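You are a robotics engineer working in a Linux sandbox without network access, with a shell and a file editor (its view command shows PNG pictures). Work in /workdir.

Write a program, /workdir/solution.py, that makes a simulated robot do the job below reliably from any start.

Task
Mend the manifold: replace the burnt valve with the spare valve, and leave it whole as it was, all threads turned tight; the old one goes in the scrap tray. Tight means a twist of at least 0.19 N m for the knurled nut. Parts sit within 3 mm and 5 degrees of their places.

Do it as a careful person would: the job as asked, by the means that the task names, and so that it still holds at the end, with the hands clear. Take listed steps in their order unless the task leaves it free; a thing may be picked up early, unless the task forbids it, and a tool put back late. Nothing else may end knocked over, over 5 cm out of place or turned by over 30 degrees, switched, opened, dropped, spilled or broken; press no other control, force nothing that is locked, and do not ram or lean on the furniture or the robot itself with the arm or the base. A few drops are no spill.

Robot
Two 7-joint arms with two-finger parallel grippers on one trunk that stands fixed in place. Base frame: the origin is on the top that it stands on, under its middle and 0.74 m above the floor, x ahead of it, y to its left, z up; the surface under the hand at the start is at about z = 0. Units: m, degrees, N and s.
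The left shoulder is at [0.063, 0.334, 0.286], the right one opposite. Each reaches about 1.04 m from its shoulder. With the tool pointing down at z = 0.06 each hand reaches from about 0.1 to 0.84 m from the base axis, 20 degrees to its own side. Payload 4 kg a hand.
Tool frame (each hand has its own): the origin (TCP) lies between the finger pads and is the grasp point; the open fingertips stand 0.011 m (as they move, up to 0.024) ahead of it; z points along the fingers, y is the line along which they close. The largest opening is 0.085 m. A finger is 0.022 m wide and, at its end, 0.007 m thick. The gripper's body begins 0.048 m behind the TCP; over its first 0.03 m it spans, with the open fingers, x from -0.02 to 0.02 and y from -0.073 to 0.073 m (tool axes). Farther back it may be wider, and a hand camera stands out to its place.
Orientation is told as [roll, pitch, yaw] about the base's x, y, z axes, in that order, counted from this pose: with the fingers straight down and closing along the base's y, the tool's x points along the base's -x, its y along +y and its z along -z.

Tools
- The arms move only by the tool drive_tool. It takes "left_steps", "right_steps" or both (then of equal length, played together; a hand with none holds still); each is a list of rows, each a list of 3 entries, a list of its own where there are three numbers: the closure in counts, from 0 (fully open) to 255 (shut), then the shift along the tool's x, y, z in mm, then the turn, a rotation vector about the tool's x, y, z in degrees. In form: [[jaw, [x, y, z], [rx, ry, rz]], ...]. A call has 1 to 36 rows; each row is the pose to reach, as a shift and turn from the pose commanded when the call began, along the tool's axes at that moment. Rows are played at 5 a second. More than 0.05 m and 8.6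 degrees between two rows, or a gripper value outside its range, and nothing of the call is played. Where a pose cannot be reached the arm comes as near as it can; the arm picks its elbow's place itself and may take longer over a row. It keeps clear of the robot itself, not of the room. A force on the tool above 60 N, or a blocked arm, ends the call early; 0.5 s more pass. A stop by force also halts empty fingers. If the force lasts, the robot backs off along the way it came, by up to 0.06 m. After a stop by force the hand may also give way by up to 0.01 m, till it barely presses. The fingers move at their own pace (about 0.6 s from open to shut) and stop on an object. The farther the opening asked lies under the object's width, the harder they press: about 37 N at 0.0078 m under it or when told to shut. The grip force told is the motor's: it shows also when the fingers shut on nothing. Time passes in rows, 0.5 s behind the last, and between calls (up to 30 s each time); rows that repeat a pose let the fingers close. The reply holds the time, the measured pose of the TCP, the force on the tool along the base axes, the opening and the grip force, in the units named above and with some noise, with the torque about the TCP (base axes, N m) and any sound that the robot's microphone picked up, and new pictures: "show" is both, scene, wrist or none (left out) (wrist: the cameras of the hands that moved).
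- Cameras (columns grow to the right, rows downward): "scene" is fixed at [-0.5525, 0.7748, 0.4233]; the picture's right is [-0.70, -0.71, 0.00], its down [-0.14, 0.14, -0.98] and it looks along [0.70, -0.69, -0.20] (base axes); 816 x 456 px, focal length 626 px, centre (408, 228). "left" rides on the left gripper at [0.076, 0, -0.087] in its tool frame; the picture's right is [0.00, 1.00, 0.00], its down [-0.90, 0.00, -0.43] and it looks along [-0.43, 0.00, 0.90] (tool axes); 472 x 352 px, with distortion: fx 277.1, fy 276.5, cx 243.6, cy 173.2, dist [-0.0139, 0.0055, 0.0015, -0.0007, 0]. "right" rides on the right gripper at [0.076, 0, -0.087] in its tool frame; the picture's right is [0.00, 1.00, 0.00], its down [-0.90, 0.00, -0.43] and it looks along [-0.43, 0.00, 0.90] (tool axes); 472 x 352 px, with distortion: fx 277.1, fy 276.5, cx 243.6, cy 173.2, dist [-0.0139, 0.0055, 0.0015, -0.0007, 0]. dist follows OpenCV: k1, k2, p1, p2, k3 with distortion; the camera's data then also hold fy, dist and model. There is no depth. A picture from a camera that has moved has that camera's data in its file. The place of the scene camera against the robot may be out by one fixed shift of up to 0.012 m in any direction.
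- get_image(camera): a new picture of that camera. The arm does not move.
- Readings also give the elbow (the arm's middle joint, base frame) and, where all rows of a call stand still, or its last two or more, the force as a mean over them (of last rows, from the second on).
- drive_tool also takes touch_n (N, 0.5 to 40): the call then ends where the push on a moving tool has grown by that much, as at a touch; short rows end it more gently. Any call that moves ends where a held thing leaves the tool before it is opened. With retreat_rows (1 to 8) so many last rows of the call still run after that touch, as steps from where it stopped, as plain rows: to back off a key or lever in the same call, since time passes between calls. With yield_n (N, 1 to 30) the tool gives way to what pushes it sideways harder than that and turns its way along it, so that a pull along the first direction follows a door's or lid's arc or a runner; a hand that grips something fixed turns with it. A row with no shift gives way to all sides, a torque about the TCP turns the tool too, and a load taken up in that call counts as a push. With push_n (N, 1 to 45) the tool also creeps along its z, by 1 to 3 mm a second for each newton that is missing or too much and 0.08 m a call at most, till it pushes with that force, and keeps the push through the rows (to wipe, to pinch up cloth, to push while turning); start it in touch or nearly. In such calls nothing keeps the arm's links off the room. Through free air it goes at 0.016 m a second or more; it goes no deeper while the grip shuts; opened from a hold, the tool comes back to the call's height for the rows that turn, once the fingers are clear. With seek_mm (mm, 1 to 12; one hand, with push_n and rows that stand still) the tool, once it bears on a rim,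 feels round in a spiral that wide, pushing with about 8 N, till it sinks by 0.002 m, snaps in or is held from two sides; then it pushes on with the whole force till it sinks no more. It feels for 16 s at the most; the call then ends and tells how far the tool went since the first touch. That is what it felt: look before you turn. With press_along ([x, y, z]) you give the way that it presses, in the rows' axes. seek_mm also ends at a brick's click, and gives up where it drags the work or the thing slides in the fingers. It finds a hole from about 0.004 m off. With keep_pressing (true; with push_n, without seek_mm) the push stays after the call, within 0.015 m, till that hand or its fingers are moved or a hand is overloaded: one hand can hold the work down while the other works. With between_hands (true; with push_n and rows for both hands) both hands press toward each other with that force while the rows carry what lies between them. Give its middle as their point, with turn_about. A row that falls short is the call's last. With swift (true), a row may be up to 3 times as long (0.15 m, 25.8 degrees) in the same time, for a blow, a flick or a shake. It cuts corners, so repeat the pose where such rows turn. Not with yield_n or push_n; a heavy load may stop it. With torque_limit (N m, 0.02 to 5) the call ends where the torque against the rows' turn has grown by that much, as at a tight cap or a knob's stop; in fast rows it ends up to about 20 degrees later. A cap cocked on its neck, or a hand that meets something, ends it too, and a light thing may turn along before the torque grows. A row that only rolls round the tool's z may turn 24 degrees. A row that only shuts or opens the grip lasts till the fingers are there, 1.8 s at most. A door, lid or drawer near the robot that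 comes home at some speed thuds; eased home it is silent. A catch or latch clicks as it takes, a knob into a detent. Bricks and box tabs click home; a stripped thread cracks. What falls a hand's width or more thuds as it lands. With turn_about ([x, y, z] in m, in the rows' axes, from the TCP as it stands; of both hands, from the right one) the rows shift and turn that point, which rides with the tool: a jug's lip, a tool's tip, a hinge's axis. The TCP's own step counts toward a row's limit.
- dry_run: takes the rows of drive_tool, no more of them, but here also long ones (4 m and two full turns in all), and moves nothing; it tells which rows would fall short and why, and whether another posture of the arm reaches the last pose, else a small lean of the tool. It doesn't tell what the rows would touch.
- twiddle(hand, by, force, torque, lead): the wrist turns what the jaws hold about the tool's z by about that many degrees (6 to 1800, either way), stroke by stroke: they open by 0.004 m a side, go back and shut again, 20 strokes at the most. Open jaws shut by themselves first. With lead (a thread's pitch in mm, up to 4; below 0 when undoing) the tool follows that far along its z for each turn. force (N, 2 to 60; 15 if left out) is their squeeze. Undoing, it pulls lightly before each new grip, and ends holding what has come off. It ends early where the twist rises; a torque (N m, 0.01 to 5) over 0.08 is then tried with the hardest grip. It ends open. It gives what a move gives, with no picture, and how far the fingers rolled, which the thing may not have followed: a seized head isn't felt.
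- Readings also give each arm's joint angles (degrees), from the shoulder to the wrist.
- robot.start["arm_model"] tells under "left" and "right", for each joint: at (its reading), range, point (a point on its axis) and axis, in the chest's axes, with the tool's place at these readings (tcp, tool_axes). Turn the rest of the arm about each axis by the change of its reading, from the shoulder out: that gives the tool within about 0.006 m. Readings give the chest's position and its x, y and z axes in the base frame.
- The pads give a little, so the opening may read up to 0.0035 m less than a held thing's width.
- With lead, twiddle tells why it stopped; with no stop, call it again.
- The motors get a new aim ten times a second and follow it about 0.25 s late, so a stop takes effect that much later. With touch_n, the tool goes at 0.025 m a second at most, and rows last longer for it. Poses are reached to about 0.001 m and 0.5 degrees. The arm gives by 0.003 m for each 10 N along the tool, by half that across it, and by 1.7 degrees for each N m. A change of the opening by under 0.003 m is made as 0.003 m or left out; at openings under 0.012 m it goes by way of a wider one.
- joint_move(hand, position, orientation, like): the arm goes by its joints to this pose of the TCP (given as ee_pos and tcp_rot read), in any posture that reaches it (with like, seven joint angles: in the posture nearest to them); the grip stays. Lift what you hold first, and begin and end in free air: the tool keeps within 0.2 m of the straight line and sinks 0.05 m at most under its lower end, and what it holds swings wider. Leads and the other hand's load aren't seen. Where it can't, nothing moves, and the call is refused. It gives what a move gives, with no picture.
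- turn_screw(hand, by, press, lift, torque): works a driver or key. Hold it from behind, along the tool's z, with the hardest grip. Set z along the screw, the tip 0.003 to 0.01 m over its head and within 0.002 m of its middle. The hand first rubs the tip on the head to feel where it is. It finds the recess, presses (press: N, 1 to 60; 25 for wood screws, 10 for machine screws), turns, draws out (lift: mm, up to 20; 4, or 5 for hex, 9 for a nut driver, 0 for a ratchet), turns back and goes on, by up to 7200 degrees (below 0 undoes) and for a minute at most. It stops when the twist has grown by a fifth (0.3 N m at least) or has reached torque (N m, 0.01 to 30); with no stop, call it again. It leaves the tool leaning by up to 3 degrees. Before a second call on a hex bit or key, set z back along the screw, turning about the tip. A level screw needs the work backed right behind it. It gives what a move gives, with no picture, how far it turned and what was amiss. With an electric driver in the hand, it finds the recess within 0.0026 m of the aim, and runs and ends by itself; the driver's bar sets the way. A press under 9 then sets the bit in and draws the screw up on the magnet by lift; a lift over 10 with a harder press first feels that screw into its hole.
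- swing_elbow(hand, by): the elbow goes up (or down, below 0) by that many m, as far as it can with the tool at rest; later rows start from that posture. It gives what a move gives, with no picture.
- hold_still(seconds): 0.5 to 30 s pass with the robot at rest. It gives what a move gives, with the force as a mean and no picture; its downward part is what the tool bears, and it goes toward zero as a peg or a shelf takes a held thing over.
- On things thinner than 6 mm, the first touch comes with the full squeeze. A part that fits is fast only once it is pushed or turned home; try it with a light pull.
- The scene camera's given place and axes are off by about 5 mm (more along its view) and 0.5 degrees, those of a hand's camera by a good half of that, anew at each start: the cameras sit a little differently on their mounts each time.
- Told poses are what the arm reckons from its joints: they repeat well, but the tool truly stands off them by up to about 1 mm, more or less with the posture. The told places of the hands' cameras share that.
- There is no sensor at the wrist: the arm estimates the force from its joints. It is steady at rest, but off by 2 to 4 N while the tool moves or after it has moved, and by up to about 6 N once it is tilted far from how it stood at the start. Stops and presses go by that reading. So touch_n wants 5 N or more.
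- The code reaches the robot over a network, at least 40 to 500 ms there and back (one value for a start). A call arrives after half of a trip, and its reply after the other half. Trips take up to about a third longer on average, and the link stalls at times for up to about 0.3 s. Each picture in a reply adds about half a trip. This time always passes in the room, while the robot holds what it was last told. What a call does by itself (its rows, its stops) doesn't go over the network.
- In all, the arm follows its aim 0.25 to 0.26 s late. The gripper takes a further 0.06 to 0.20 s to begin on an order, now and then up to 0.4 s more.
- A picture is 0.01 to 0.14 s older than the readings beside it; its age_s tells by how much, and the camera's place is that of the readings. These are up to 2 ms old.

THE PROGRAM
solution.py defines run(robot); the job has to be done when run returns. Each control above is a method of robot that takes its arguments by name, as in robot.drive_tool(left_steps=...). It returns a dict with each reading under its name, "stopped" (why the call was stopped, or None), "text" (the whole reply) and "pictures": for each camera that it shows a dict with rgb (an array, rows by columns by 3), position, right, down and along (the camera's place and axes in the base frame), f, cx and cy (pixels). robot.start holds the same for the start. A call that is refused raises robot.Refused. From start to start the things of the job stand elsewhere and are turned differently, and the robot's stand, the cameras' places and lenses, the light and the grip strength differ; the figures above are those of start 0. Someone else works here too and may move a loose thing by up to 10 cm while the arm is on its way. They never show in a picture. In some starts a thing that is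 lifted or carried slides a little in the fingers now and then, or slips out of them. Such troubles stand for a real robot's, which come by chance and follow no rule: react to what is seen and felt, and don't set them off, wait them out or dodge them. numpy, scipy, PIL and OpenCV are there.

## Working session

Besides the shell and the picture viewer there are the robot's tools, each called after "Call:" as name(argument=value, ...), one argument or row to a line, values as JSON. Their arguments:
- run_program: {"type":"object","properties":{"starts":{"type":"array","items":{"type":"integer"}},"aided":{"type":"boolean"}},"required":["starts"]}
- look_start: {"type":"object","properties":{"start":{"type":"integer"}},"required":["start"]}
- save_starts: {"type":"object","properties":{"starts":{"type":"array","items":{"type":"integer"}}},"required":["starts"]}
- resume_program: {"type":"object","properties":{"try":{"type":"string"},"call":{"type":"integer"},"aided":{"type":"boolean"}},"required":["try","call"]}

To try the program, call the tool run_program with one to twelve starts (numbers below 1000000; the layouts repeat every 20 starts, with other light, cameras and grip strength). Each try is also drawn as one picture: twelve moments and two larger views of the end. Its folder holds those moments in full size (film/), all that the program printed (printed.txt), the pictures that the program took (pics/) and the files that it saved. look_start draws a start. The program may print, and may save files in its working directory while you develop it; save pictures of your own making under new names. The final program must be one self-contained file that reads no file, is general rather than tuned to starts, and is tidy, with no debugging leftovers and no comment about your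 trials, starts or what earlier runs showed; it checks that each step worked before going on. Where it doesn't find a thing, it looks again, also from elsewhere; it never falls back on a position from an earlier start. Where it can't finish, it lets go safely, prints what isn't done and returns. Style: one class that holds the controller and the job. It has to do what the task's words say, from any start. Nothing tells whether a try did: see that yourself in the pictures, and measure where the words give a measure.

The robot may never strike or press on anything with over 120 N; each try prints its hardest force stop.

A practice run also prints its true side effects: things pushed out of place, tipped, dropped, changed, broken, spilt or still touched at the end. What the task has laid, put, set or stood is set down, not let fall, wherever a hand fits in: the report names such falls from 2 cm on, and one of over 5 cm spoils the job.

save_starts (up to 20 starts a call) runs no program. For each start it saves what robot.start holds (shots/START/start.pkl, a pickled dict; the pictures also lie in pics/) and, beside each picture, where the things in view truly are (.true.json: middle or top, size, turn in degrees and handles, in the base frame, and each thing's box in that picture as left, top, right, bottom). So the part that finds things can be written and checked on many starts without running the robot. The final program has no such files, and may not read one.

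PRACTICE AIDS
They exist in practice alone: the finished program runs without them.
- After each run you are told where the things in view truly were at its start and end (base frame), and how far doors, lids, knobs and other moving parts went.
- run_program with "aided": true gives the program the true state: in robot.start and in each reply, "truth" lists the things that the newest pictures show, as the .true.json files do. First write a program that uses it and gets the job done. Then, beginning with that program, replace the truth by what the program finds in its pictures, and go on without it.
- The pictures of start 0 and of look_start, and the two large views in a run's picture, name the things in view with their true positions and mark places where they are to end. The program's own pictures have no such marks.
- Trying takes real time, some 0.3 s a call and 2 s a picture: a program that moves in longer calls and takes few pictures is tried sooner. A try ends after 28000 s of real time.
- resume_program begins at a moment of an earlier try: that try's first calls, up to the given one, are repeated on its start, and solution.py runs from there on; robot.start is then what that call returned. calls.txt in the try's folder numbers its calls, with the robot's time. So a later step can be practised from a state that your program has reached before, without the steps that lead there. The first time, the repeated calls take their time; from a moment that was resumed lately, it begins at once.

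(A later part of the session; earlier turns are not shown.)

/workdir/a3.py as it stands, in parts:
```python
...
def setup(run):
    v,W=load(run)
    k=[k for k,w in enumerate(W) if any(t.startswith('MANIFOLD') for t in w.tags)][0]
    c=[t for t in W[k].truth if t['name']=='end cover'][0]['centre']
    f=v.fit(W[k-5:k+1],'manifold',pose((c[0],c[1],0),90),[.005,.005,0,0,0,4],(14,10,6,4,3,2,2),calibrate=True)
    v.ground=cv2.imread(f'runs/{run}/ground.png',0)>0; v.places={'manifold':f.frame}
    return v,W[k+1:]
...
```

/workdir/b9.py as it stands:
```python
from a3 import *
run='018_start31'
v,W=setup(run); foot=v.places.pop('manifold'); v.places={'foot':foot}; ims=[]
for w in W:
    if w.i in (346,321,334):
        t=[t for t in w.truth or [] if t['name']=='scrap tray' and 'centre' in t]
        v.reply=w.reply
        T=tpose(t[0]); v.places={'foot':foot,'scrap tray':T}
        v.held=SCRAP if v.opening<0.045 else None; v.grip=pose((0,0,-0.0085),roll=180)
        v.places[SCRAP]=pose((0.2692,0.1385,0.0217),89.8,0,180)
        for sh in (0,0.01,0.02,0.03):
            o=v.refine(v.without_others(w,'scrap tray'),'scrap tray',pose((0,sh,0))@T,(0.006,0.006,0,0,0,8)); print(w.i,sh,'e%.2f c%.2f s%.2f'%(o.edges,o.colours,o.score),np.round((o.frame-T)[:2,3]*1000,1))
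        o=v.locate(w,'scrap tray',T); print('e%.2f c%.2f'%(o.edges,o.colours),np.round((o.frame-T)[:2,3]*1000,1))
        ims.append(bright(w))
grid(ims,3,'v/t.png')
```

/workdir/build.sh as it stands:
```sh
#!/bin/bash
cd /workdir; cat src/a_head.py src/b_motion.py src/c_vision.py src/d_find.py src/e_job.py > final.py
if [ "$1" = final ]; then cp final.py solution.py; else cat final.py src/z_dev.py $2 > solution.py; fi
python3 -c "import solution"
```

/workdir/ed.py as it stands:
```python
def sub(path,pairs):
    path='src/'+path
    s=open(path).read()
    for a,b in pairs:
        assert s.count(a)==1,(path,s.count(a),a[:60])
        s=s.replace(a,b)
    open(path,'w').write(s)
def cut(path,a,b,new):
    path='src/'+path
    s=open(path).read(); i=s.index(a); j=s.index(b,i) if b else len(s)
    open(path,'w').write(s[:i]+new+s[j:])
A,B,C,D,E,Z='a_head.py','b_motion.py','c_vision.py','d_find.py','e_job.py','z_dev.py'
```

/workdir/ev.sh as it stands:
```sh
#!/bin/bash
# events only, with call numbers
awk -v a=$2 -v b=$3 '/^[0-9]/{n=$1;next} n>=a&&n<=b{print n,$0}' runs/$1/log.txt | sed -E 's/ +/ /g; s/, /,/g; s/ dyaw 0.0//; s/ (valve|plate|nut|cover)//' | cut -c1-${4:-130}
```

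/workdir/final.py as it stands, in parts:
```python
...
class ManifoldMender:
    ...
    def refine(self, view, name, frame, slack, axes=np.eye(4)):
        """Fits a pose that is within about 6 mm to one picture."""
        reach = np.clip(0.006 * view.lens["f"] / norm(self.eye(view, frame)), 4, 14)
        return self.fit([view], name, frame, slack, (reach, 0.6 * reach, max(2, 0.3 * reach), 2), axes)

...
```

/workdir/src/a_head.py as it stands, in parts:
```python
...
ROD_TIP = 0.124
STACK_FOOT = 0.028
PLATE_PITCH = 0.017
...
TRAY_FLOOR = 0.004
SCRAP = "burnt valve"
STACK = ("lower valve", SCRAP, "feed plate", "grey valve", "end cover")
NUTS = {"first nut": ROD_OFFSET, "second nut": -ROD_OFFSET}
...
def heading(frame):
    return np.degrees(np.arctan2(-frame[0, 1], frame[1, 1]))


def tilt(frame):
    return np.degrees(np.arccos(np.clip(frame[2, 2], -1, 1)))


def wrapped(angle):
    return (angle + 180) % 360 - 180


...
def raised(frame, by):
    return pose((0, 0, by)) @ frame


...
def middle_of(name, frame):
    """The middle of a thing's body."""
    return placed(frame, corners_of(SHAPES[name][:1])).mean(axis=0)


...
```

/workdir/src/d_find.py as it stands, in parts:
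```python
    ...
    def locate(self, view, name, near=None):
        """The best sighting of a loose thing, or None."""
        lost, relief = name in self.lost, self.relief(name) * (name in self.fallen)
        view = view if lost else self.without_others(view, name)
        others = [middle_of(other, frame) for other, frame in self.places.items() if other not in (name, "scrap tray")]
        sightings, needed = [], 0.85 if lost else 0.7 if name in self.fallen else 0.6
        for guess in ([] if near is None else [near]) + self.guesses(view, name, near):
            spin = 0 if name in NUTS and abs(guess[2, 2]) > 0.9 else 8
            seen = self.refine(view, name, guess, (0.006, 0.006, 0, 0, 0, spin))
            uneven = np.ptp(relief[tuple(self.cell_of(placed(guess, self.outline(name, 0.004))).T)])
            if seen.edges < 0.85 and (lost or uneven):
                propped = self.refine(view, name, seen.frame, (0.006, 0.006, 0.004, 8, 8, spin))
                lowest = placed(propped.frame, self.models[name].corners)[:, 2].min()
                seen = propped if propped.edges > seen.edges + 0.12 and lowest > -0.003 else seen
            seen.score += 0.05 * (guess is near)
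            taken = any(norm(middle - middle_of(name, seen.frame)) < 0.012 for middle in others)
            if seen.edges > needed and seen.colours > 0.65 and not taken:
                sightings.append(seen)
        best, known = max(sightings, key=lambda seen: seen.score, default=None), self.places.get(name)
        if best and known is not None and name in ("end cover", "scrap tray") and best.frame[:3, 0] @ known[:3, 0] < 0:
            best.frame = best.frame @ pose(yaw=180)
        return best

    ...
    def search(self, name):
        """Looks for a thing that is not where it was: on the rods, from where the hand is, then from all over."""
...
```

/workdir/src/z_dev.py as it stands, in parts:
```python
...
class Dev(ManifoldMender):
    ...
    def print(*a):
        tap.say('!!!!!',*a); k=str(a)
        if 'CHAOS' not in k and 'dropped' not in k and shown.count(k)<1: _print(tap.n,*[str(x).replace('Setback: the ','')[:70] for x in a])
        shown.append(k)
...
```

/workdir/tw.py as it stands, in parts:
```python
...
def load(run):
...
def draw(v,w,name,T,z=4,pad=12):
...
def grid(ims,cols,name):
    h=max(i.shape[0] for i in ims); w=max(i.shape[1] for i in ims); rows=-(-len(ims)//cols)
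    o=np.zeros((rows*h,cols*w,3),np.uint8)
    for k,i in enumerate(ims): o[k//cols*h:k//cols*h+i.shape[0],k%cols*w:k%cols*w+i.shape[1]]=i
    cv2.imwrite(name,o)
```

View /workdir/v/t.png

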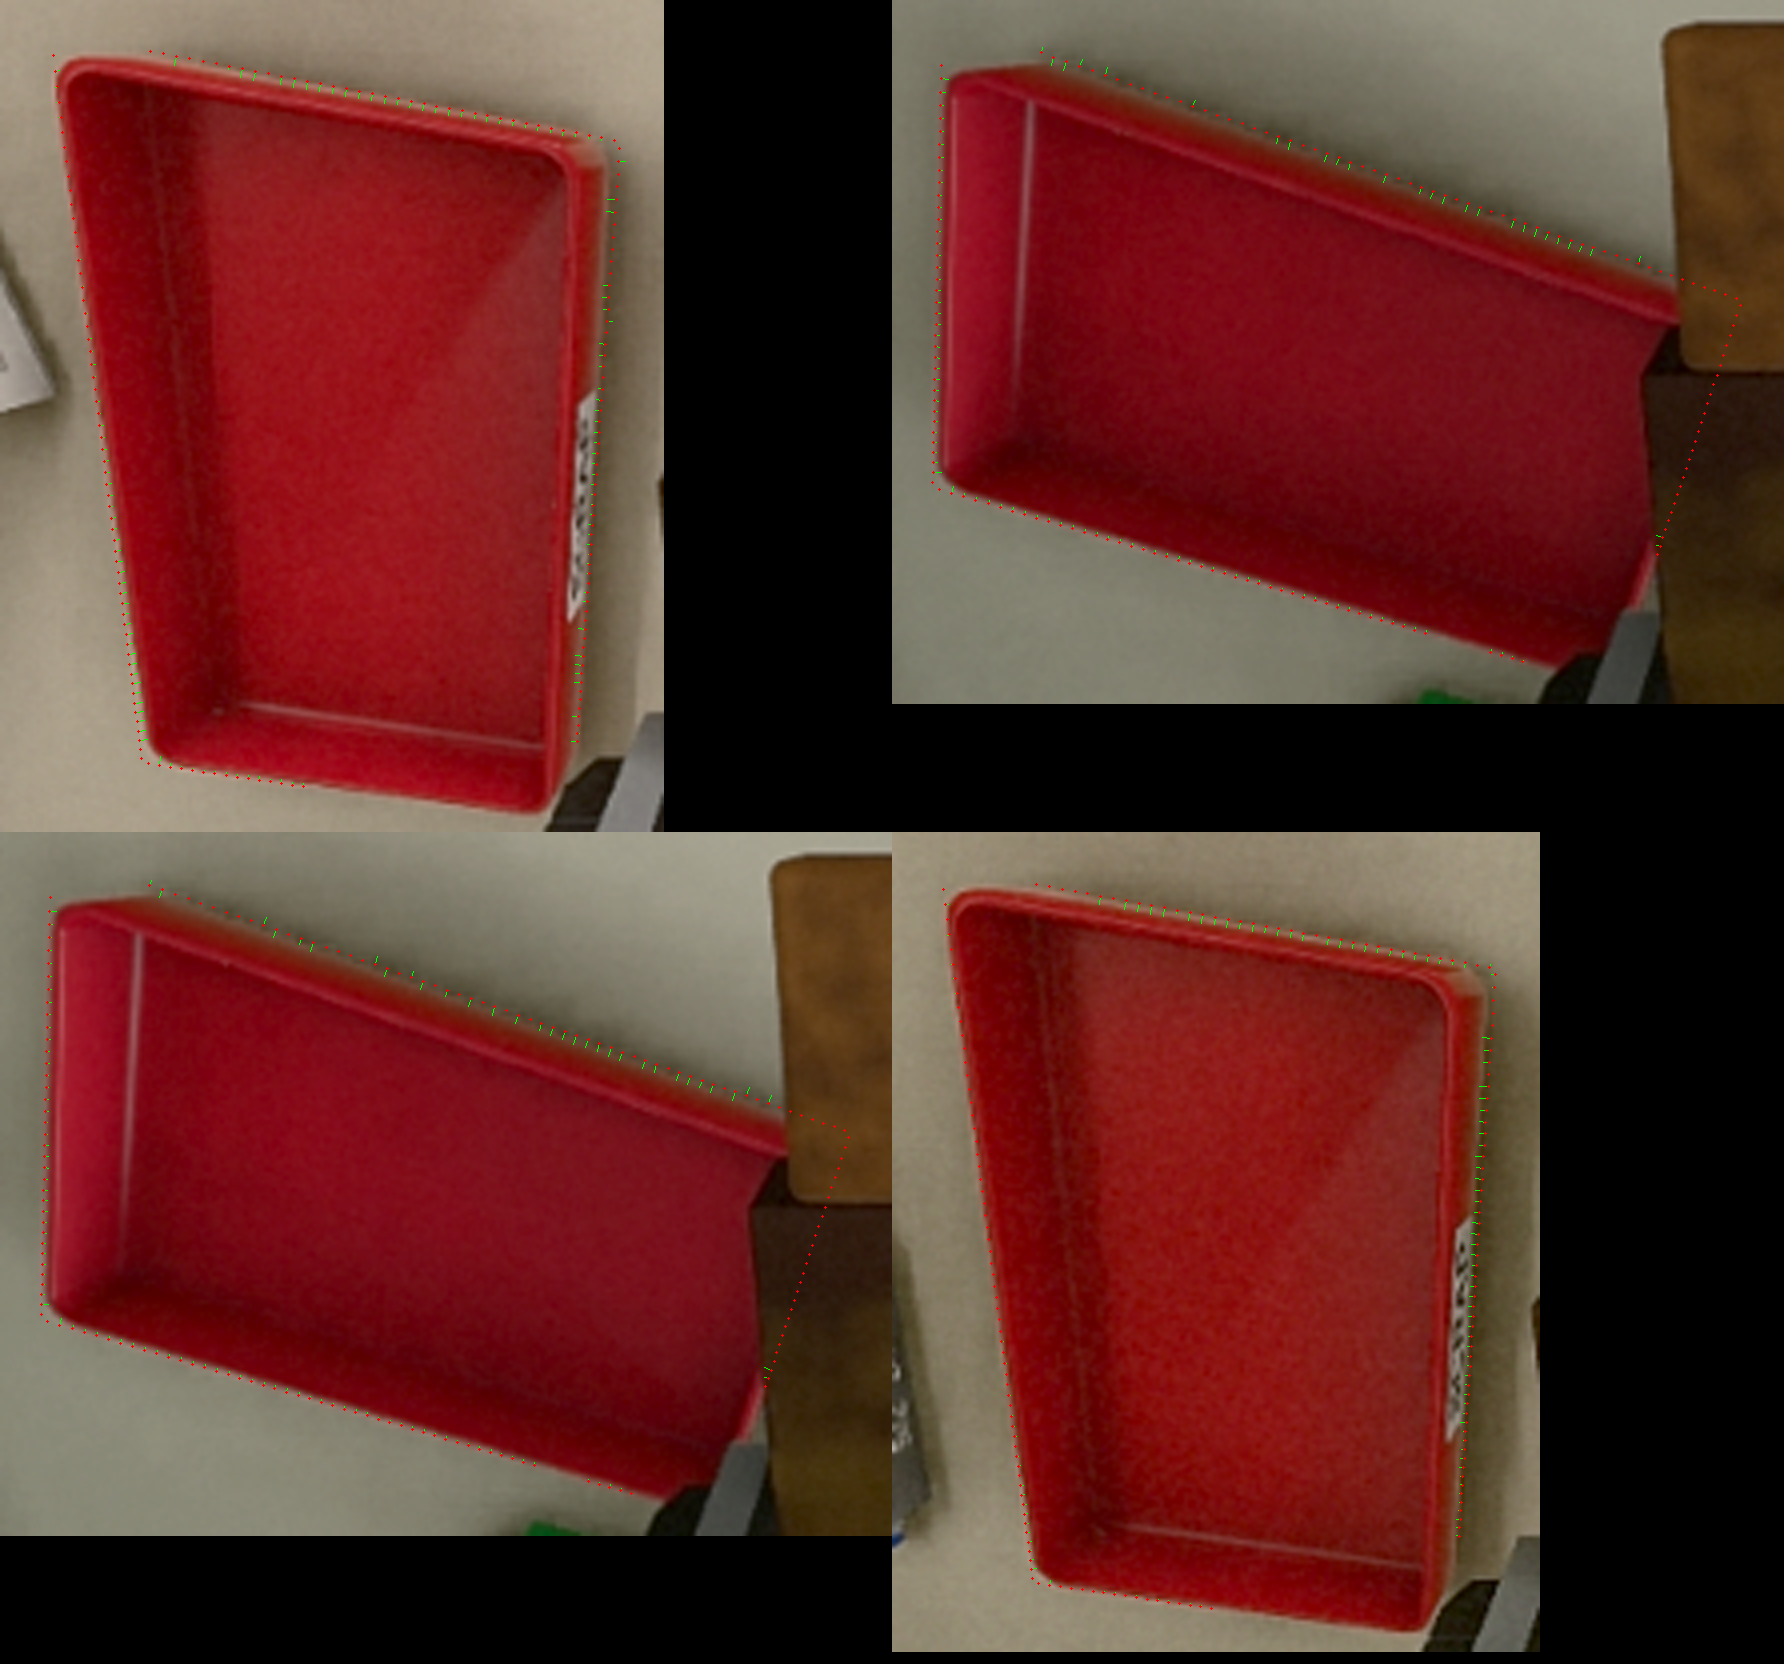

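```bash
cd /workdir; python3 - <<'EOF'
exec(open('ed.py').read())
sub(D,[('''        others = [middle_of(other, frame) for other, frame in self.places.items() if other not in (name, "scrap tray")]
''','''        others = [middle_of(other, frame) for other, frame in self.places.items()
                  if other != name and TRAY not in (name, other)]
''')])
sub(A,[('SCRAP = "burnt valve"\n','SCRAP, TRAY = "burnt valve", "scrap tray"\n')])
import re
for f in ('d_find.py','e_job.py'):
    s=open('src/'+f).read(); s=s.replace('"scrap tray"','TRAY'); open('src/'+f,'w').write(s)
EOF
./build.sh; python3 b9.py; for r in 15 23 29; do ./ev.sh 018_start$r 140 260 | grep -i "tray"; done
```

```text
321 0 e0.99 c1.00 s1.46 [-1.1  0.7]
321 0.01 e0.95 c0.94 s1.37 [-1.1  9.3]
321 0.02 e0.77 c0.93 s1.17 [-1.1 16.8]
321 0.03 e0.73 c0.87 s1.06 [-1.  27.6]
e0.99 c1.00 [-1.1  0.7]
334 0 e0.97 c1.00 s1.70 [0.1 0. ]
334 0.01 e0.85 c0.94 s1.43 [ 0.1 10.1]
334 0.02 e0.82 c0.94 s1.37 [ 0.1 15. ]
334 0.03 e0.81 c0.89 s1.27 [ 0.1 30. ]
e0.97 c1.00 [0.1 0. ]
346 0 e0.98 c0.95 s1.80 [-0.2  0.6]
346 0.01 e0.91 c0.97 s1.54 [-0.1  5.9]
346 0.02 e0.84 c0.96 s1.42 [-0.1 17.5]
346 0.03 e0.84 c0.96 s1.41 [-0.1 29. ]
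e0.98 c0.95 [-0.2  0.6]
192 LOC scrap tray [219.9,101.7,0.0] y90.5 t0.0 e0.66 c1.00 ERR [-0.1,1.7,-0.0] dyaw 0.5 ttilt 0
193 LOC scrap tray [220.0,101.8,0.0] y90.5 t0.0 e0.65 c1.00 ERR [-0.0,1.8,-0.0] dyaw 0.5 ttilt 0
204 LOC scrap tray [220.6,99.5,0.0] y90.3 t0.0 e0.93 c0.99 ERR [0.6,-0.5,-0.0] dyaw 0.3 ttilt 0
150 LOC scrap tray [220.9,199.9,0.0] y90.0 t0.0 e0.72 c1.00 ERR [0.9,-0.1,-0.0] ttilt 0
151 LOC scrap tray [220.9,199.9,0.0] y90.0 t0.0 e0.72 c1.00 ERR [0.9,-0.1,0.0] ttilt 0
162 LOC scrap tray [221.6,201.5,0.0] y90.0 t0.0 e0.99 c1.00 ERR [1.6,1.5,0.0] dyaw -0.0 ttilt 0
149 LOC scrap tray [219.8,98.5,0.0] y90.0 t0.0 e0.76 c1.00 ERR [-0.2,-1.5,0.0] dyaw -0.0 ttilt 0
152 LOC scrap tray [219.6,101.6,0.0] y89.9 t0.0 e0.69 c1.00 ERR [-0.4,1.6,0.0] dyaw -0.1 ttilt 0
153 LOC scrap tray [219.6,101.5,0.0] y89.9 t0.0 e0.68 c1.00 ERR [-0.4,1.5,0.0] dyaw -0.1 ttilt 0
165 LOC scrap tray [219.7,99.4,0.0] y89.7 t0.0 e0.97 c0.99 ERR [-0.3,-0.6,0.0] dyaw -0.3 ttilt 0
```

```bash
cd /workdir; cat > st.py <<'EOF'
import re,sys,os,numpy as np,collections
S=collections.defaultdict(list)
for run in sorted(os.listdir('runs')):
    if not run.startswith(tuple(sys.argv[1:])): continue
    n=0
    for l in open(f'runs/{run}/log.txt'):
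        if l[:1].isdigit(): n=int(l.split()[0]); continue
        m=re.match(r'\s+(LOC|GRIP|RODS) (\w+ \w+) (none)?.*?e(\d\.\d\d) c(\d\.\d\d)(.*)',l)
        if not m: continue
        name=m[2].replace('first','').replace('second','')
        e=re.search(r'ERR \[(.*?)\]',m[6]); err=np.linalg.norm(eval(e[1])) if e else np.nan
        S[m[1],name].append((float(m[4]),float(m[5]),err,m[3] is not None,run,n))
for k in sorted(S):
    a=np.array([x[:3] for x in S[k] if not x[3]])
    print(k,len(a),'none',sum(x[3] for x in S[k]),'e',np.percentile(a[:,0],[0,2,10,50]).round(2),'c',np.percentile(a[:,1],[0,2,10,50]).round(2),'err',np.nanpercentile(a[:,2],[50,90,98,100]).round(1))
EOF
python3 st.py 013 014 015 016 017 018
```

```text
('GRIP', ' nut') 308 none 0 e [0.72 0.78 0.84 0.91] c [0. 0. 0. 1.] err [1.1 1.8 2.7 9.9]
('GRIP', 'burnt valve') 129 none 0 e [0.91 0.95 0.98 1.  ] c [0.75 0.79 0.87 0.95] err [1.1 1.6 2.  3.9]
('GRIP', 'end cover') 142 none 0 e [0.86 0.88 0.91 0.96] c [0.98 0.99 1.   1.  ] err [1.1 2.  2.6 3.6]
('GRIP', 'feed plate') 169 none 0 e [0.91 0.95 0.97 1.  ] c [0.78 0.85 0.94 0.99] err [0.9 1.6 3.4 7.6]
('GRIP', 'grey valve') 207 none 0 e [0.71 0.73 0.74 0.97] c [0.64 0.7  0.75 0.97] err [ 1.  10.4 13.  13.3]
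('GRIP', 'spare valve') 119 none 0 e [0.92 0.94 0.97 0.99] c [0.69 0.77 0.92 0.98] err [0.9 1.8 3.1 4.9]
('LOC', ' nut') 312 none 0 e [0.68 0.73 0.8  1.  ] c [0.69 0.77 0.98 1.  ] err [ 1.   4.5  8.9 13.7]
('LOC', 'burnt valve') 161 none 0 e [0.61 0.63 0.94 0.99] c [0.68 0.73 0.86 0.95] err [  1.2   6.  155.  344.1]
('LOC', 'end cover') 145 none 0 e [0.77 0.79 0.89 0.98] c [0.73 0.79 1.   1.  ] err [1.  1.9 4.  9.5]
('LOC', 'feed plate') 280 none 0 e [0.61 0.86 0.96 1.  ] c [0.65 0.73 0.74 0.9 ] err [ 0.9  7.7  8.5 29.4]
('LOC', 'grey valve') 204 none 0 e [0.61 0.78 0.86 0.99] c [0.73 0.77 0.9  0.98] err [  1.    2.3   7.4 495. ]
('LOC', 'scrap tray') 285 none 0 e [0.6  0.61 0.64 0.77] c [0.81 0.92 0.97 1.  ] err [ 2.2  5.3 12.2 29.5]
('LOC', 'spare valve') 369 none 0 e [0.62 0.81 0.82 0.99] c [0.66 0.75 0.84 0.93] err [ 1.8  3.8  6.7 30.2]
('RODS', ' nut') 58 none 6 e [0.95 0.97 0.97 1.  ] c [1. 1. 1. 1.] err [0.9 1.6 1.9 2. ]
('RODS', 'burnt valve') 74 none 10 e [0.84 0.84 0.87 0.9 ] c [0.67 0.69 0.7  0.89] err [  1.2 132.6 132.9 133.1]
('RODS', 'end cover') 76 none 20 e [0.66 0.75 0.81 0.86] c [0.92 0.97 1.   1.  ] err [  2.2   3.7  56.1 107.8]
('RODS', 'feed plate') 77 none 8 e [0.88 0.88 0.89 0.91] c [0.72 0.77 0.8  0.86] err [0.9 1.4 1.7 1.8]
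('RODS', 'grey valve') 72 none 10 e [0.89 0.9  0.91 0.93] c [0.69 0.78 0.93 0.98] err [1.1 1.6 2.  2.1]
('RODS', 'spare valve') 34 none 1 e [0.87 0.88 0.9  0.92] c [0.74 0.8  0.91 0.94] err [1.  1.5 1.9 1.9]
```

```bash
cd /workdir; for r in runs/01[3-8]*; do grep -H "RODS end" $r/log.txt | sed 's/runs.//; s/.log.txt: *RODS end cover//' ; done | awk '{print}' | cut -c1-130 | awk 'NR%1==0' | grep -v "none" | sort -t'e' -k1 | awk '{for(i=1;i<=NF;i++) if($i ~ /^e[01]\./) print $i,$0}' | sort | head -24; for r in runs/01[3-4]*; do grep -H "RODS.*none" $r/log.txt; done
```

```text
e0.66 017_start15 [1.0, -0.9, -4.8] y0.6 t0.8 n5 e0.66 c0.93 ERR [-61.6, -10.6, 87.7] dyaw -1.3 ttilt 12
e0.70 017_start15 [1.0, -0.8, -4.8] y0.8 t0.7 n5 e0.70 c0.92 ERR [-61.7, -10.7, 87.7] dyaw -1.2 ttilt 12
e0.80 014_start34 [2.2, -0.3, 0.1] y-0.4 t4.3 n5 e0.80 c1.00 ERR [0.2, 3.5, 0.6] dyaw -0.1 ttilt 0
e0.80 015_start34 [1.4, 0.1, 0.3] y0.0 t4.1 n5 e0.80 c1.00 ERR [-0.3, 3.6, 0.7] dyaw 0.0 ttilt 180
e0.81 013_start13 [-0.3, -0.0, 0.7] y-0.3 t0.6 n5 e0.81 c1.00 ERR [0.5, -1.3, 1.2] dyaw -0.2 ttilt 0
e0.81 013_start18 [-0.5, 0.1, 0.7] y-0.1 t0.5 n5 e0.81 c1.00 ERR [0.9, -1.1, 1.2] dyaw -0.2 ttilt 0
e0.81 014_start24 [2.4, -0.5, -1.0] y0.0 t3.6 n5 e0.81 c1.00 ERR [0.5, 3.0, -0.6] dyaw 0.8 ttilt 0
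e0.81 015_start29 [1.3, 0.5, -0.6] y-0.2 t3.9 n5 e0.81 c1.00 ERR [0.1, 3.0, -0.1] dyaw -0.1 ttilt 0
e0.81 015_start34 [1.8, -0.1, 0.2] y-0.4 t4.1 n5 e0.81 c1.00 ERR [-0.1, 3.0, 0.7] dyaw -0.3 ttilt 0
e0.82 014_start32 [2.4, -0.3, -0.5] y-0.3 t3.7 n5 e0.82 c1.00 ERR [1.0, 3.5, -0.1] dyaw -0.5 ttilt 0
e0.83 014_start26 [0.1, -0.3, 0.7] y-0.2 t0.6 n5 e0.83 c1.00 ERR [0.2, -1.4, 1.2] dyaw 0.6 ttilt 0
e0.83 014_start27 [2.2, 0.4, -1.7] y-0.4 t3.4 n5 e0.83 c1.00 ERR [0.9, 4.2, -1.2] dyaw -0.4 ttilt 0
e0.83 014_start29 [1.9, -0.1, -0.7] y-0.4 t3.2 n5 e0.83 c1.00 ERR [-0.1, 2.5, -0.2] dyaw -0.6 ttilt 0
e0.83 014_start33 [-0.6, -0.4, 1.0] y-0.3 t0.7 n5 e0.83 c1.00 ERR [0.5, -2.2, 1.5] dyaw -0.0 ttilt 0
e0.83 015_start21 [2.4, 0.0, -1.4] y-0.2 t2.7 n5 e0.83 c1.00 ERR [0.3, 2.9, -0.9] dyaw 0.1 ttilt 0
e0.83 015_start22 [-0.3, -0.2, 0.6] y-0.1 t0.8 n5 e0.83 c1.00 ERR [0.3, -0.3, 1.0] dyaw 0.4 ttilt 0
e0.83 017_start25 [2.5, -0.0, -0.9] y-0.1 t4.1 n5 e0.83 c1.00 ERR [-0.1, 3.3, -0.4] dyaw 0.2 ttilt 0
e0.84 013_start15 [0.0, -0.1, 0.1] y-0.2 t0.9 n5 e0.84 c1.00 ERR [0.5, -0.9, 0.6] dyaw 0.0 ttilt 0
e0.84 013_start18 [-1.1, -0.4, 1.0] y-0.2 t0.2 n5 e0.84 c1.00 ERR [0.4, -0.6, 1.5] dyaw -0.3 ttilt 0
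e0.84 013_start20 [1.8, 0.1, -1.1] y0.1 t4.6 n5 e0.84 c1.00 ERR [-0.5, 3.2, -0.6] dyaw 0.1 ttilt 0
e0.84 013_start30 [-0.2, 0.3, -0.4] y0.0 t1.0 n5 e0.84 c1.00 ERR [0.6, 0.6, 0.1] dyaw 0.3 ttilt 0
e0.84 014_start23 [-0.1, -0.3, 0.4] y-0.2 t0.2 n5 e0.84 c1.00 ERR [1.2, 0.3, 0.9] dyaw -0.2 ttilt 0
e0.84 015_start32 [-0.6, -0.1, 1.3] y-0.1 t0.9 n5 e0.84 c1.00 ERR [0.9, -0.2, 1.8] dyaw -0.7 ttilt 0
e0.84 018_start26 [-0.2, -0.2, 0.4] y-0.2 t0.3 n5 e0.84 c1.00 ERR [0.2, -1.6, 0.9] dyaw 0.4 ttilt 0
runs/013_start15/log.txt:   RODS end cover none n5 e0.81 c1.00 
runs/013_start15/log.txt:   RODS end cover none n5 e0.85 c1.00 
runs/013_start15/log.txt:   RODS end cover none n5 e0.90 c1.00 
runs/013_start15/log.txt:   RODS end cover none n5 e0.89 c1.00 
runs/013_start15/log.txt:   RODS end cover none n5 e0.85 c1.00 
runs/013_start15/log.txt:   RODS end cover none n5 e0.85 c1.00 
```

```bash
cd /workdir; cat > b10.py <<'EOF'
from a3 import *
from multiprocessing import Pool
def one(run):
    try: v,W=setup(run)
    except Exception as e: return []
    foot=v.places.pop('manifold'); out=[]
    if abs(wrapped(heading(foot)-90))>90: print('flipped',run)
    seats={n: raised(foot, STACK_FOOT + l * PLATE_PITCH) for l, n in enumerate(STACK)}; seats['spare valve']=seats[SCRAP]
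    for w in W:
        for t in w.tags:
            if t.startswith('RODS') and 'nut' not in t:
                name=' '.join(t.split()[1:3]); seat=seats[name]
                tr=[q for q in w.truth if q['name']==name and 'centre' in q and norm(np.array(q['centre'][:2])-seat[:2,3])<0.015 and q['centre'][2]>seat[2,3]]
                tz=tr[0]['centre'][2]-seat[2,3]-0.0085 if tr else None
                res=[]
                for rot in (0,1):
                    fits=[v.refine(w,name,raised(seat,h),(0.001,0.001,0.004,rot,rot,1)) for h in np.arange(0, ROD_TIP - seat[2, 3], 0.006)]
                    res.append([(f.edges,f.colours,f.score,norm((f.frame-seat)[:2,3]),(f.frame-seat)[2,3],tilt(f.frame)) for f in fits])
                out.append((run,w.i,name,tz,tr[0]['tilt'] if tr else None,res))
    return out
runs=sorted(r for r in os.listdir('runs') if r.startswith(('018','017','015','014','013')))
with Pool(2) as p: R=sum(p.map(one,runs),[])
pickle.dump(R,open('v/rods.pkl','wb'))
EOF
time python3 b10.py; cat > b11.py <<'EOF'
import pickle,numpy as np,collections
R=pickle.load(open('v/rods.pkl','rb'))
S=collections.defaultdict(list)
for run,i,name,tz,tt,res in R:
    for rot in (0,1):
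        g=[f for f in res[rot] if f[3]<0.0025 and f[4]>-0.0035 and f[1]>0.55]
        b=max(g,key=lambda f:f[2]) if g else (0,0,0,0,0,0)
        kind='absent' if tz is None else 'seated' if abs(tz)<0.002 else 'high'
        S[name,kind,rot].append(b)
        if kind=='high' or (kind=='absent' and b[0]>0.6): print(run,i,name,kind,rot,tz and round(tz*1000,1),tt,np.round(np.array(b)*(1,1,1,1000,1000,1),2))
for k in sorted(S):
    a=np.array(S[k]); print(k,len(a),'e',np.percentile(a[:,0],[0,10,50,100]).round(2),'c',np.percentile(a[:,1],[0,50,100]).round(2),'xy',(a[:,3].max()*1000).round(1),'z',(np.percentile(a[:,4],[0,100])*1000).round(1))
EOF
python3 b11.py
```

```text
015_start20 337 feed plate absent 0 None None [0.9  0.8  1.39 1.09 0.66 0.  ]
015_start20 337 feed plate absent 1 None None [0.89 0.8  1.38 1.16 0.75 0.45]
015_start21 150 burnt valve high 0 70.5 14 [0.23 0.84 0.46 2.27 6.03 0.  ]
015_start21 150 burnt valve high 1 70.5 14 [0.23 0.83 0.45 2.27 5.82 0.61]
015_start21 170 burnt valve high 0 70.5 14 [0.22 0.85 0.46 2.01 5.89 0.  ]
015_start21 170 burnt valve high 1 70.5 14 [ 0.35  0.66  0.48  1.36 66.73  2.39]
015_start21 208 burnt valve high 0 70.5 14 [0.22 0.86 0.46 1.88 5.3  0.  ]
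015_start21 208 burnt valve high 1 70.5 14 [0.23 0.86 0.48 1.95 5.49 0.3 ]
('burnt valve', 'absent', 0) 32 e [0.   0.29 0.38 0.49] c [0.   0.6  0.67] xy 2.5 z [-3.3 14.4]
('burnt valve', 'absent', 1) 32 e [0.   0.03 0.4  0.51] c [0.   0.6  0.62] xy 2.5 z [-1.8 13.8]
('burnt valve', 'high', 0) 3 e [0.22 0.22 0.22 0.23] c [0.84 0.85 0.86] xy 2.3 z [5.3 6. ]
('burnt valve', 'high', 1) 3 e [0.23 0.23 0.23 0.35] c [0.66 0.83 0.86] xy 2.3 z [ 5.5 66.7]
('burnt valve', 'seated', 0) 49 e [0.3  0.86 0.88 0.92] c [0.6  0.9  0.93] xy 0.9 z [0.2 1.5]
('burnt valve', 'seated', 1) 49 e [0.32 0.86 0.89 0.92] c [0.61 0.9  0.94] xy 0.8 z [0.1 1.5]
('end cover', 'absent', 0) 15 e [0.   0.   0.27 0.48] c [0.   0.64 0.87] xy 2.2 z [ 0.  27.1]
('end cover', 'absent', 1) 15 e [0.  0.  0.  0.5] c [0.   0.   0.94] xy 1.9 z [-2.9 23.3]
('end cover', 'seated', 0) 81 e [0.65 0.73 0.81 0.95] c [0.95 1.   1.  ] xy 2.5 z [-1.6  2.3]
('end cover', 'seated', 1) 81 e [0.   0.79 0.84 0.94] c [0. 1. 1.] xy 2.5 z [-1.9 16.3]
('feed plate', 'absent', 0) 9 e [0.  0.  0.  0.9] c [0.  0.  0.8] xy 1.1 z [0.  0.7]
('feed plate', 'absent', 1) 9 e [0.   0.   0.   0.89] c [0.  0.  0.8] xy 1.2 z [0.  0.7]
('feed plate', 'seated', 0) 76 e [0.87 0.89 0.91 0.94] c [0.74 0.85 0.91] xy 1.2 z [-0.5  0.7]
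('feed plate', 'seated', 1) 76 e [0.88 0.89 0.91 0.94] c [0.72 0.85 0.91] xy 1.5 z [-0.6  1. ]
('grey valve', 'absent', 0) 10 e [0. 0. 0. 0.] c [0. 0. 0.] xy 0 z [0. 0.]
('grey valve', 'absent', 1) 10 e [0. 0. 0. 0.] c [0. 0. 0.] xy 0 z [0. 0.]
('grey valve', 'seated', 0) 72 e [0.89 0.92 0.93 0.96] c [0.69 0.98 0.98] xy 1.1 z [-1.1  0.6]
('grey valve', 'seated', 1) 72 e [0.89 0.91 0.93 0.97] c [0.69 0.98 0.98] xy 1.1 z [-0.9  0.8]
('spare valve', 'absent', 0) 1 e [0. 0. 0. 0.] c [0. 0. 0.] xy 0 z [0. 0.]
('spare valve', 'absent', 1) 1 e [0. 0. 0. 0.] c [0. 0. 0.] xy 0 z [0. 0.]
('spare valve', 'seated', 0) 34 e [0.87 0.9  0.92 0.94] c [0.7  0.93 0.96] xy 1.1 z [-0.6  1.5]
('spare valve', 'seated', 1) 34 e [0.87 0.9  0.92 0.94] c [0.7  0.93 0.96] xy 1.1 z [-0.6  1.4]
real	5m16.202s
user	10m7.289s
sys	0m3.273s
```

```bash
cd /workdir; cat > b11.py <<'EOF'
import pickle,numpy as np,collections
R=pickle.load(open('v/rods.pkl','rb'))
for run,i,name,tz,tt,res in R:
    if tz is None or abs(tz)>0.002: continue
    bs=[]
    for rot in (0,1):
        g=[f for f in res[rot] if f[3]<0.0025 and f[4]>-0.0035 and f[1]>0.55]
        bs.append(max(g,key=lambda f:f[2]) if g else (0,0,0,0,0,0))
    if min(b[0] for b in bs)<0.76 or min(b[1] for b in bs)<0.7: print(run,i,name,tt,*[np.round(np.array(b)*(1,1,1,1000,1000,1),2) for b in bs])
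EOF
python3 b11.py
```

```text
013_start21 108 grey valve 0 [ 0.93  0.69  1.28  0.09 -0.02  0.  ] [0.93 0.69 1.28 0.1  0.01 0.1 ]
013_start21 224 grey valve 0 [0.92 0.69 1.28 0.88 0.39 0.  ] [0.92 0.69 1.27 0.84 0.3  0.28]
014_start27 93 end cover 0 [ 0.73  1.    1.35  0.69 -0.42  0.  ] [0 0 0 0 0 0]
014_start27 798 end cover 0 [ 0.76  1.    1.39  0.79 -1.01  0.  ] [ 0.82  1.    1.48  2.22 -1.62  3.37]
014_start29 93 end cover 0 [0.7  1.   1.3  2.14 0.82 0.  ] [ 0.83  1.    1.5   1.93 -0.78  3.  ]
014_start29 255 end cover 0 [0.69 1.   1.29 2.18 0.17 0.  ] [ 0.9   1.    1.59  1.72 -0.53  3.3 ]
014_start34 108 end cover 0 [0.75 1.   1.37 1.03 2.21 0.  ] [0.8  1.   1.45 2.21 0.11 4.32]
015_start21 98 grey valve 0 [ 0.9   0.7   1.26  0.5  -0.45  0.  ] [ 0.92  0.69  1.27  0.55 -0.57  0.07]
015_start23 98 end cover 0 [ 0.77  1.    1.41  0.95 -0.4   0.  ] [ 0.55  0.82  0.89  2.2  16.32  2.21]
015_start23 101 end cover 0 [ 0.74  1.    1.36  0.89 -0.28  0.  ] [ 0.8   1.    1.45  1.31 -0.22  1.74]
015_start29 104 end cover 0 [0.66 1.   1.24 2.36 0.82 0.  ] [ 0.87  1.    1.56  1.98 -0.39  3.79]
015_start29 337 end cover 0 [0.65 0.95 1.16 1.82 1.35 0.  ] [ 0.81  1.    1.47  1.41 -0.6   3.95]
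015_start32 148 burnt valve 180 [0.3  0.6  0.33 0.68 1.12 0.  ] [0.32 0.61 0.35 0.75 1.43 0.88]
015_start34 472 end cover 180 [0.65 0.98 1.2  1.84 1.59 0.  ] [0.79 1.   1.44 1.37 0.24 4.07]
017_start25 488 end cover 0 [ 0.72  0.98  1.31  2.49 -0.17  0.  ] [ 0.86  1.    1.54  1.86 -0.65  4.24]
018_start15 415 end cover 180 [ 0.71  1.    1.31  0.55 -1.17  0.  ] [ 0.79  1.    1.44  0.47 -0.61  1.27]
018_start22 90 end cover 0 [0.8  1.   1.45 0.55 0.66 0.  ] [ 0.75  1.    1.37  0.38 -0.01  0.85]
018_start29 96 end cover 0 [0.73 1.   1.35 2.38 0.12 0.  ] [ 0.88  1.    1.57  1.94 -0.82  3.31]
018_start29 316 end cover 180 [0.73 0.96 1.3  2.32 1.96 0.  ] [ 0.88  1.    1.57  2.05 -0.68  3.83]
```

```bash
cd /workdir; cat > b12.py <<'EOF'
from a3 import *
ims=[]
for run,i in (('014_start29',93),('015_start29',104),('014_start27',93),('013_start13',None)):
    v,W=setup(run); foot=v.places.pop('manifold'); seat=raised(foot,STACK_FOOT+4*PLATE_PITCH)
    w=[w for w in W if w.i==i or (i is None and any(t.startswith('RODS end') for t in w.tags))][0]
    ims.append(draw(v,w,'end cover',seat,z=5,pad=22))
grid(ims,4,'v/t.png')
EOF
python3 b12.py
```

```text
(no output)
```

View /workdir/v/t.png

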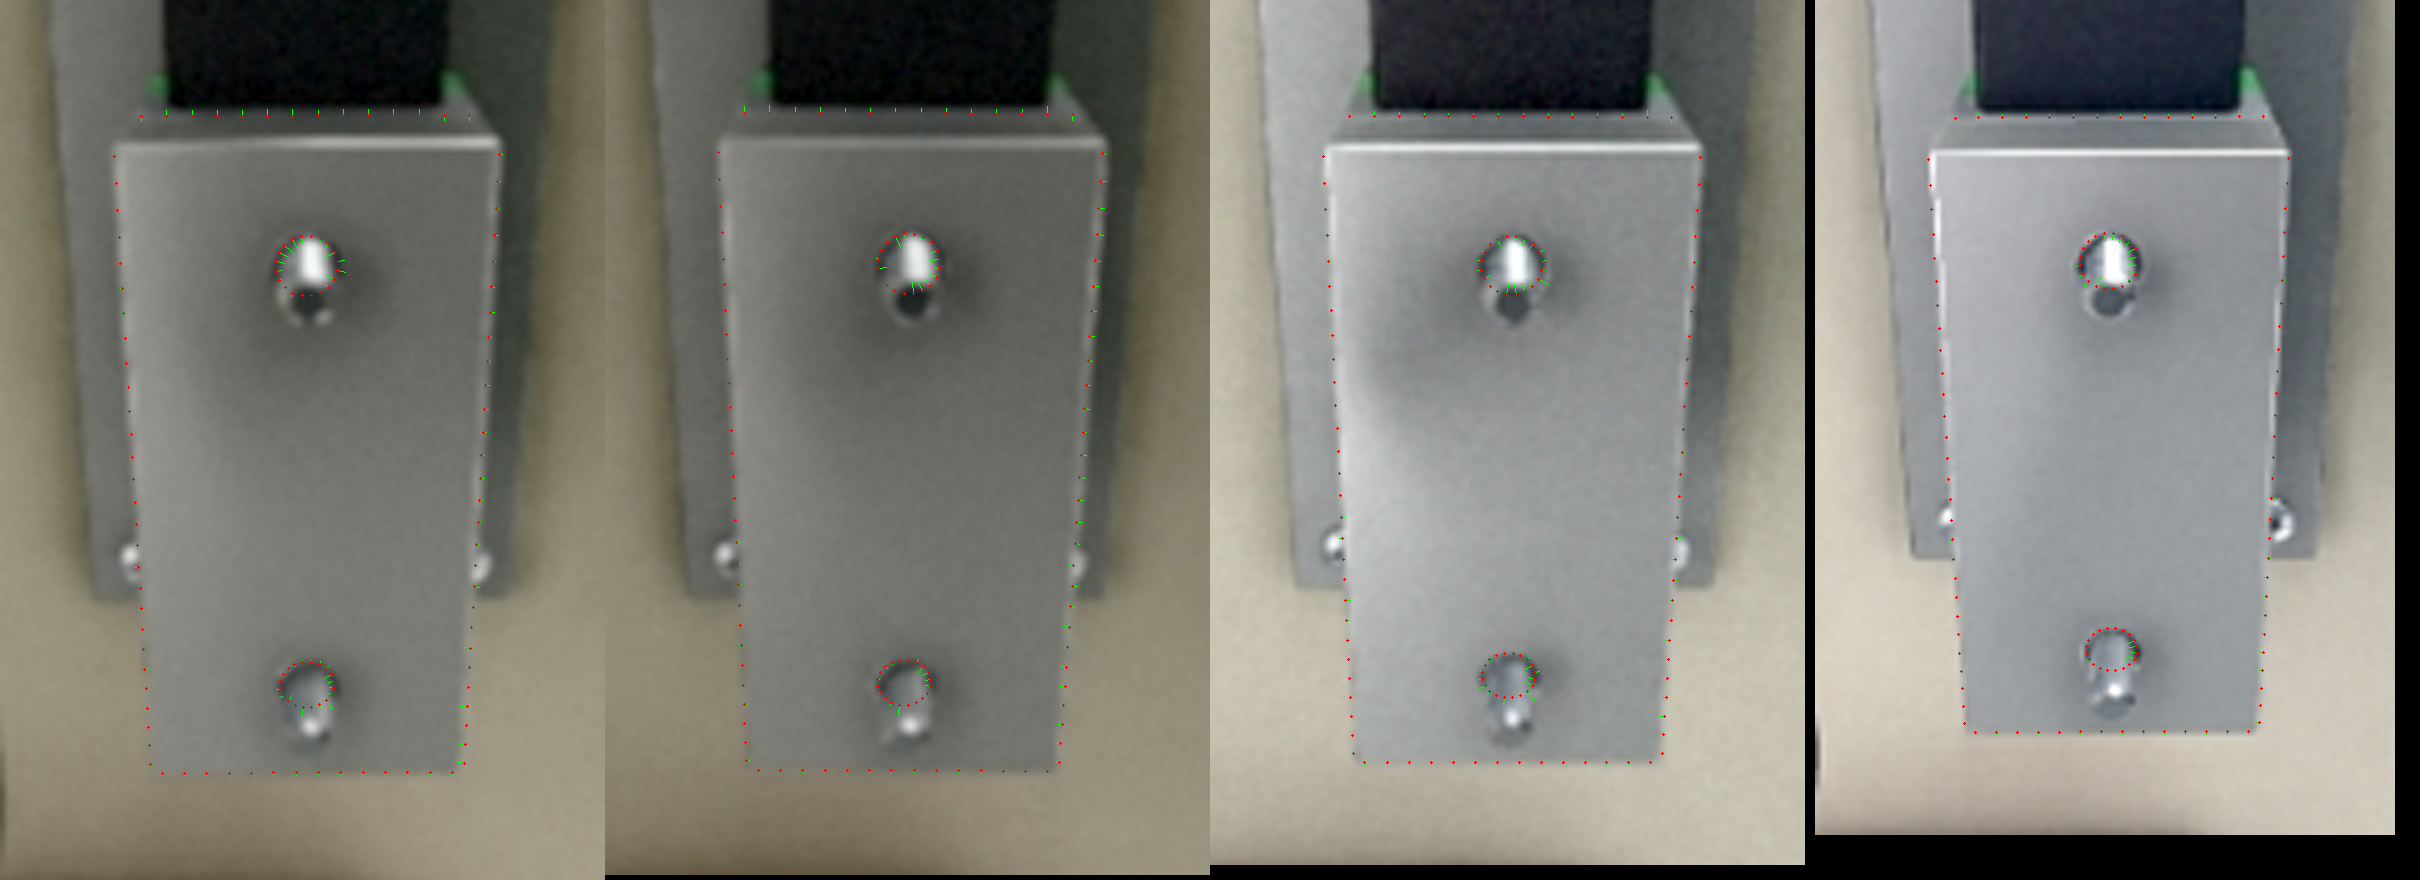

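```bash
cd /workdir; cat > b11.py <<'EOF'
import pickle,numpy as np,collections
R=pickle.load(open('v/rods.pkl','rb'))
S=collections.defaultdict(list)
for run,i,name,tz,tt,res in R:
    g=[f for f in res[0]+res[1] if f[3]<0.003 and f[4]>-0.0035 and f[1]>0.55]
    b=max(g,key=lambda f:f[2]) if g else (0,0,0,0,0,0)
    kind='absent' if tz is None else 'seated' if abs(tz)<0.002 else 'high'
    if (run,i) not in (('015_start32',148),('015_start20',337)): S[name,kind].append(b)
for k in sorted(S):
    a=np.array(S[k]); print(k,len(a),'e',np.percentile(a[:,0],[0,10,50,100]).round(2),'c',np.percentile(a[:,1],[0,50,100]).round(2),'xy',(a[:,3].max()*1000).round(1),'z',(np.percentile(a[:,4],[0,100])*1000).round(1))
EOF
python3 b11.py; ./ev.sh 015_start32 140 160
```

```text
('burnt valve', 'absent') 32 e [0.31 0.33 0.43 0.51] c [0.55 0.61 0.67] xy 2.8 z [-3.3 10.6]
('burnt valve', 'high') 3 e [0.23 0.23 0.23 0.35] c [0.66 0.84 0.86] xy 2.3 z [ 5.5 66.7]
('burnt valve', 'seated') 48 e [0.84 0.86 0.89 0.92] c [0.83 0.9  0.94] xy 0.9 z [0.1 1.5]
('end cover', 'absent') 15 e [0.   0.26 0.37 0.56] c [0.   0.64 0.94] xy 3.0 z [-2.9 30.3]
('end cover', 'seated') 81 e [0.79 0.81 0.86 0.95] c [1. 1. 1.] xy 3.0 z [-2.4  1.9]
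('feed plate', 'absent') 8 e [0. 0. 0. 0.] c [0. 0. 0.] xy 0 z [0. 0.]
('feed plate', 'seated') 76 e [0.88 0.89 0.92 0.94] c [0.74 0.85 0.91] xy 1.3 z [-0.6  0.9]
('grey valve', 'absent') 10 e [0. 0. 0. 0.] c [0. 0. 0.] xy 0 z [0. 0.]
('grey valve', 'seated') 72 e [0.89 0.92 0.93 0.97] c [0.69 0.98 0.98] xy 1.1 z [-1.1  0.8]
('spare valve', 'absent') 1 e [0. 0. 0. 0.] c [0. 0. 0.] xy 0 z [0. 0.]
('spare valve', 'seated') 34 e [0.87 0.9  0.92 0.94] c [0.7  0.93 0.96] xy 1.1 z [-0.5  1.4]
141 GRIP burnt [-1.0,-0.4,-25.3] y-0.4 t0.4 n1 e1.00 c0.95 ERR [1.0,0.7,0.7] dyaw -1.0 ttilt 0
145 !!!!! CHAOS burnt [23.0,8.0,158.0] -> [([-3.0,10.0,54.0],104,180)]
145 !!!!! Setback: dropped.
148 RODS burnt none n14 e0.45 c0.66 
149 LOC burnt [221.3,-153.0,62.7] y12.5 t180.0 e0.94 c0.97 ERR [0.5,1.2,0.2] dyaw 179.5 ttilt 180
150 GRASP burnt left [20.0,0.0,-8.8] y-180.0 t180.0
152 LOC burnt [221.4,-153.8,62.7] y12.4 t180.0 e0.97 c0.97 ERR [0.7,0.5,0.2] dyaw 179.4 ttilt 180
154 LOC burnt [221.3,-153.5,62.7] y12.4 t180.0 e0.97 c0.97 ERR [0.6,0.8,0.2] dyaw 179.4 ttilt 180
159 GRIP burnt [-20.5,-0.0,-7.8] y178.8 t179.3 n1 e0.99 c0.98 ERR [1.2,0.5,1.2] dyaw 179.3 ttilt 180
```

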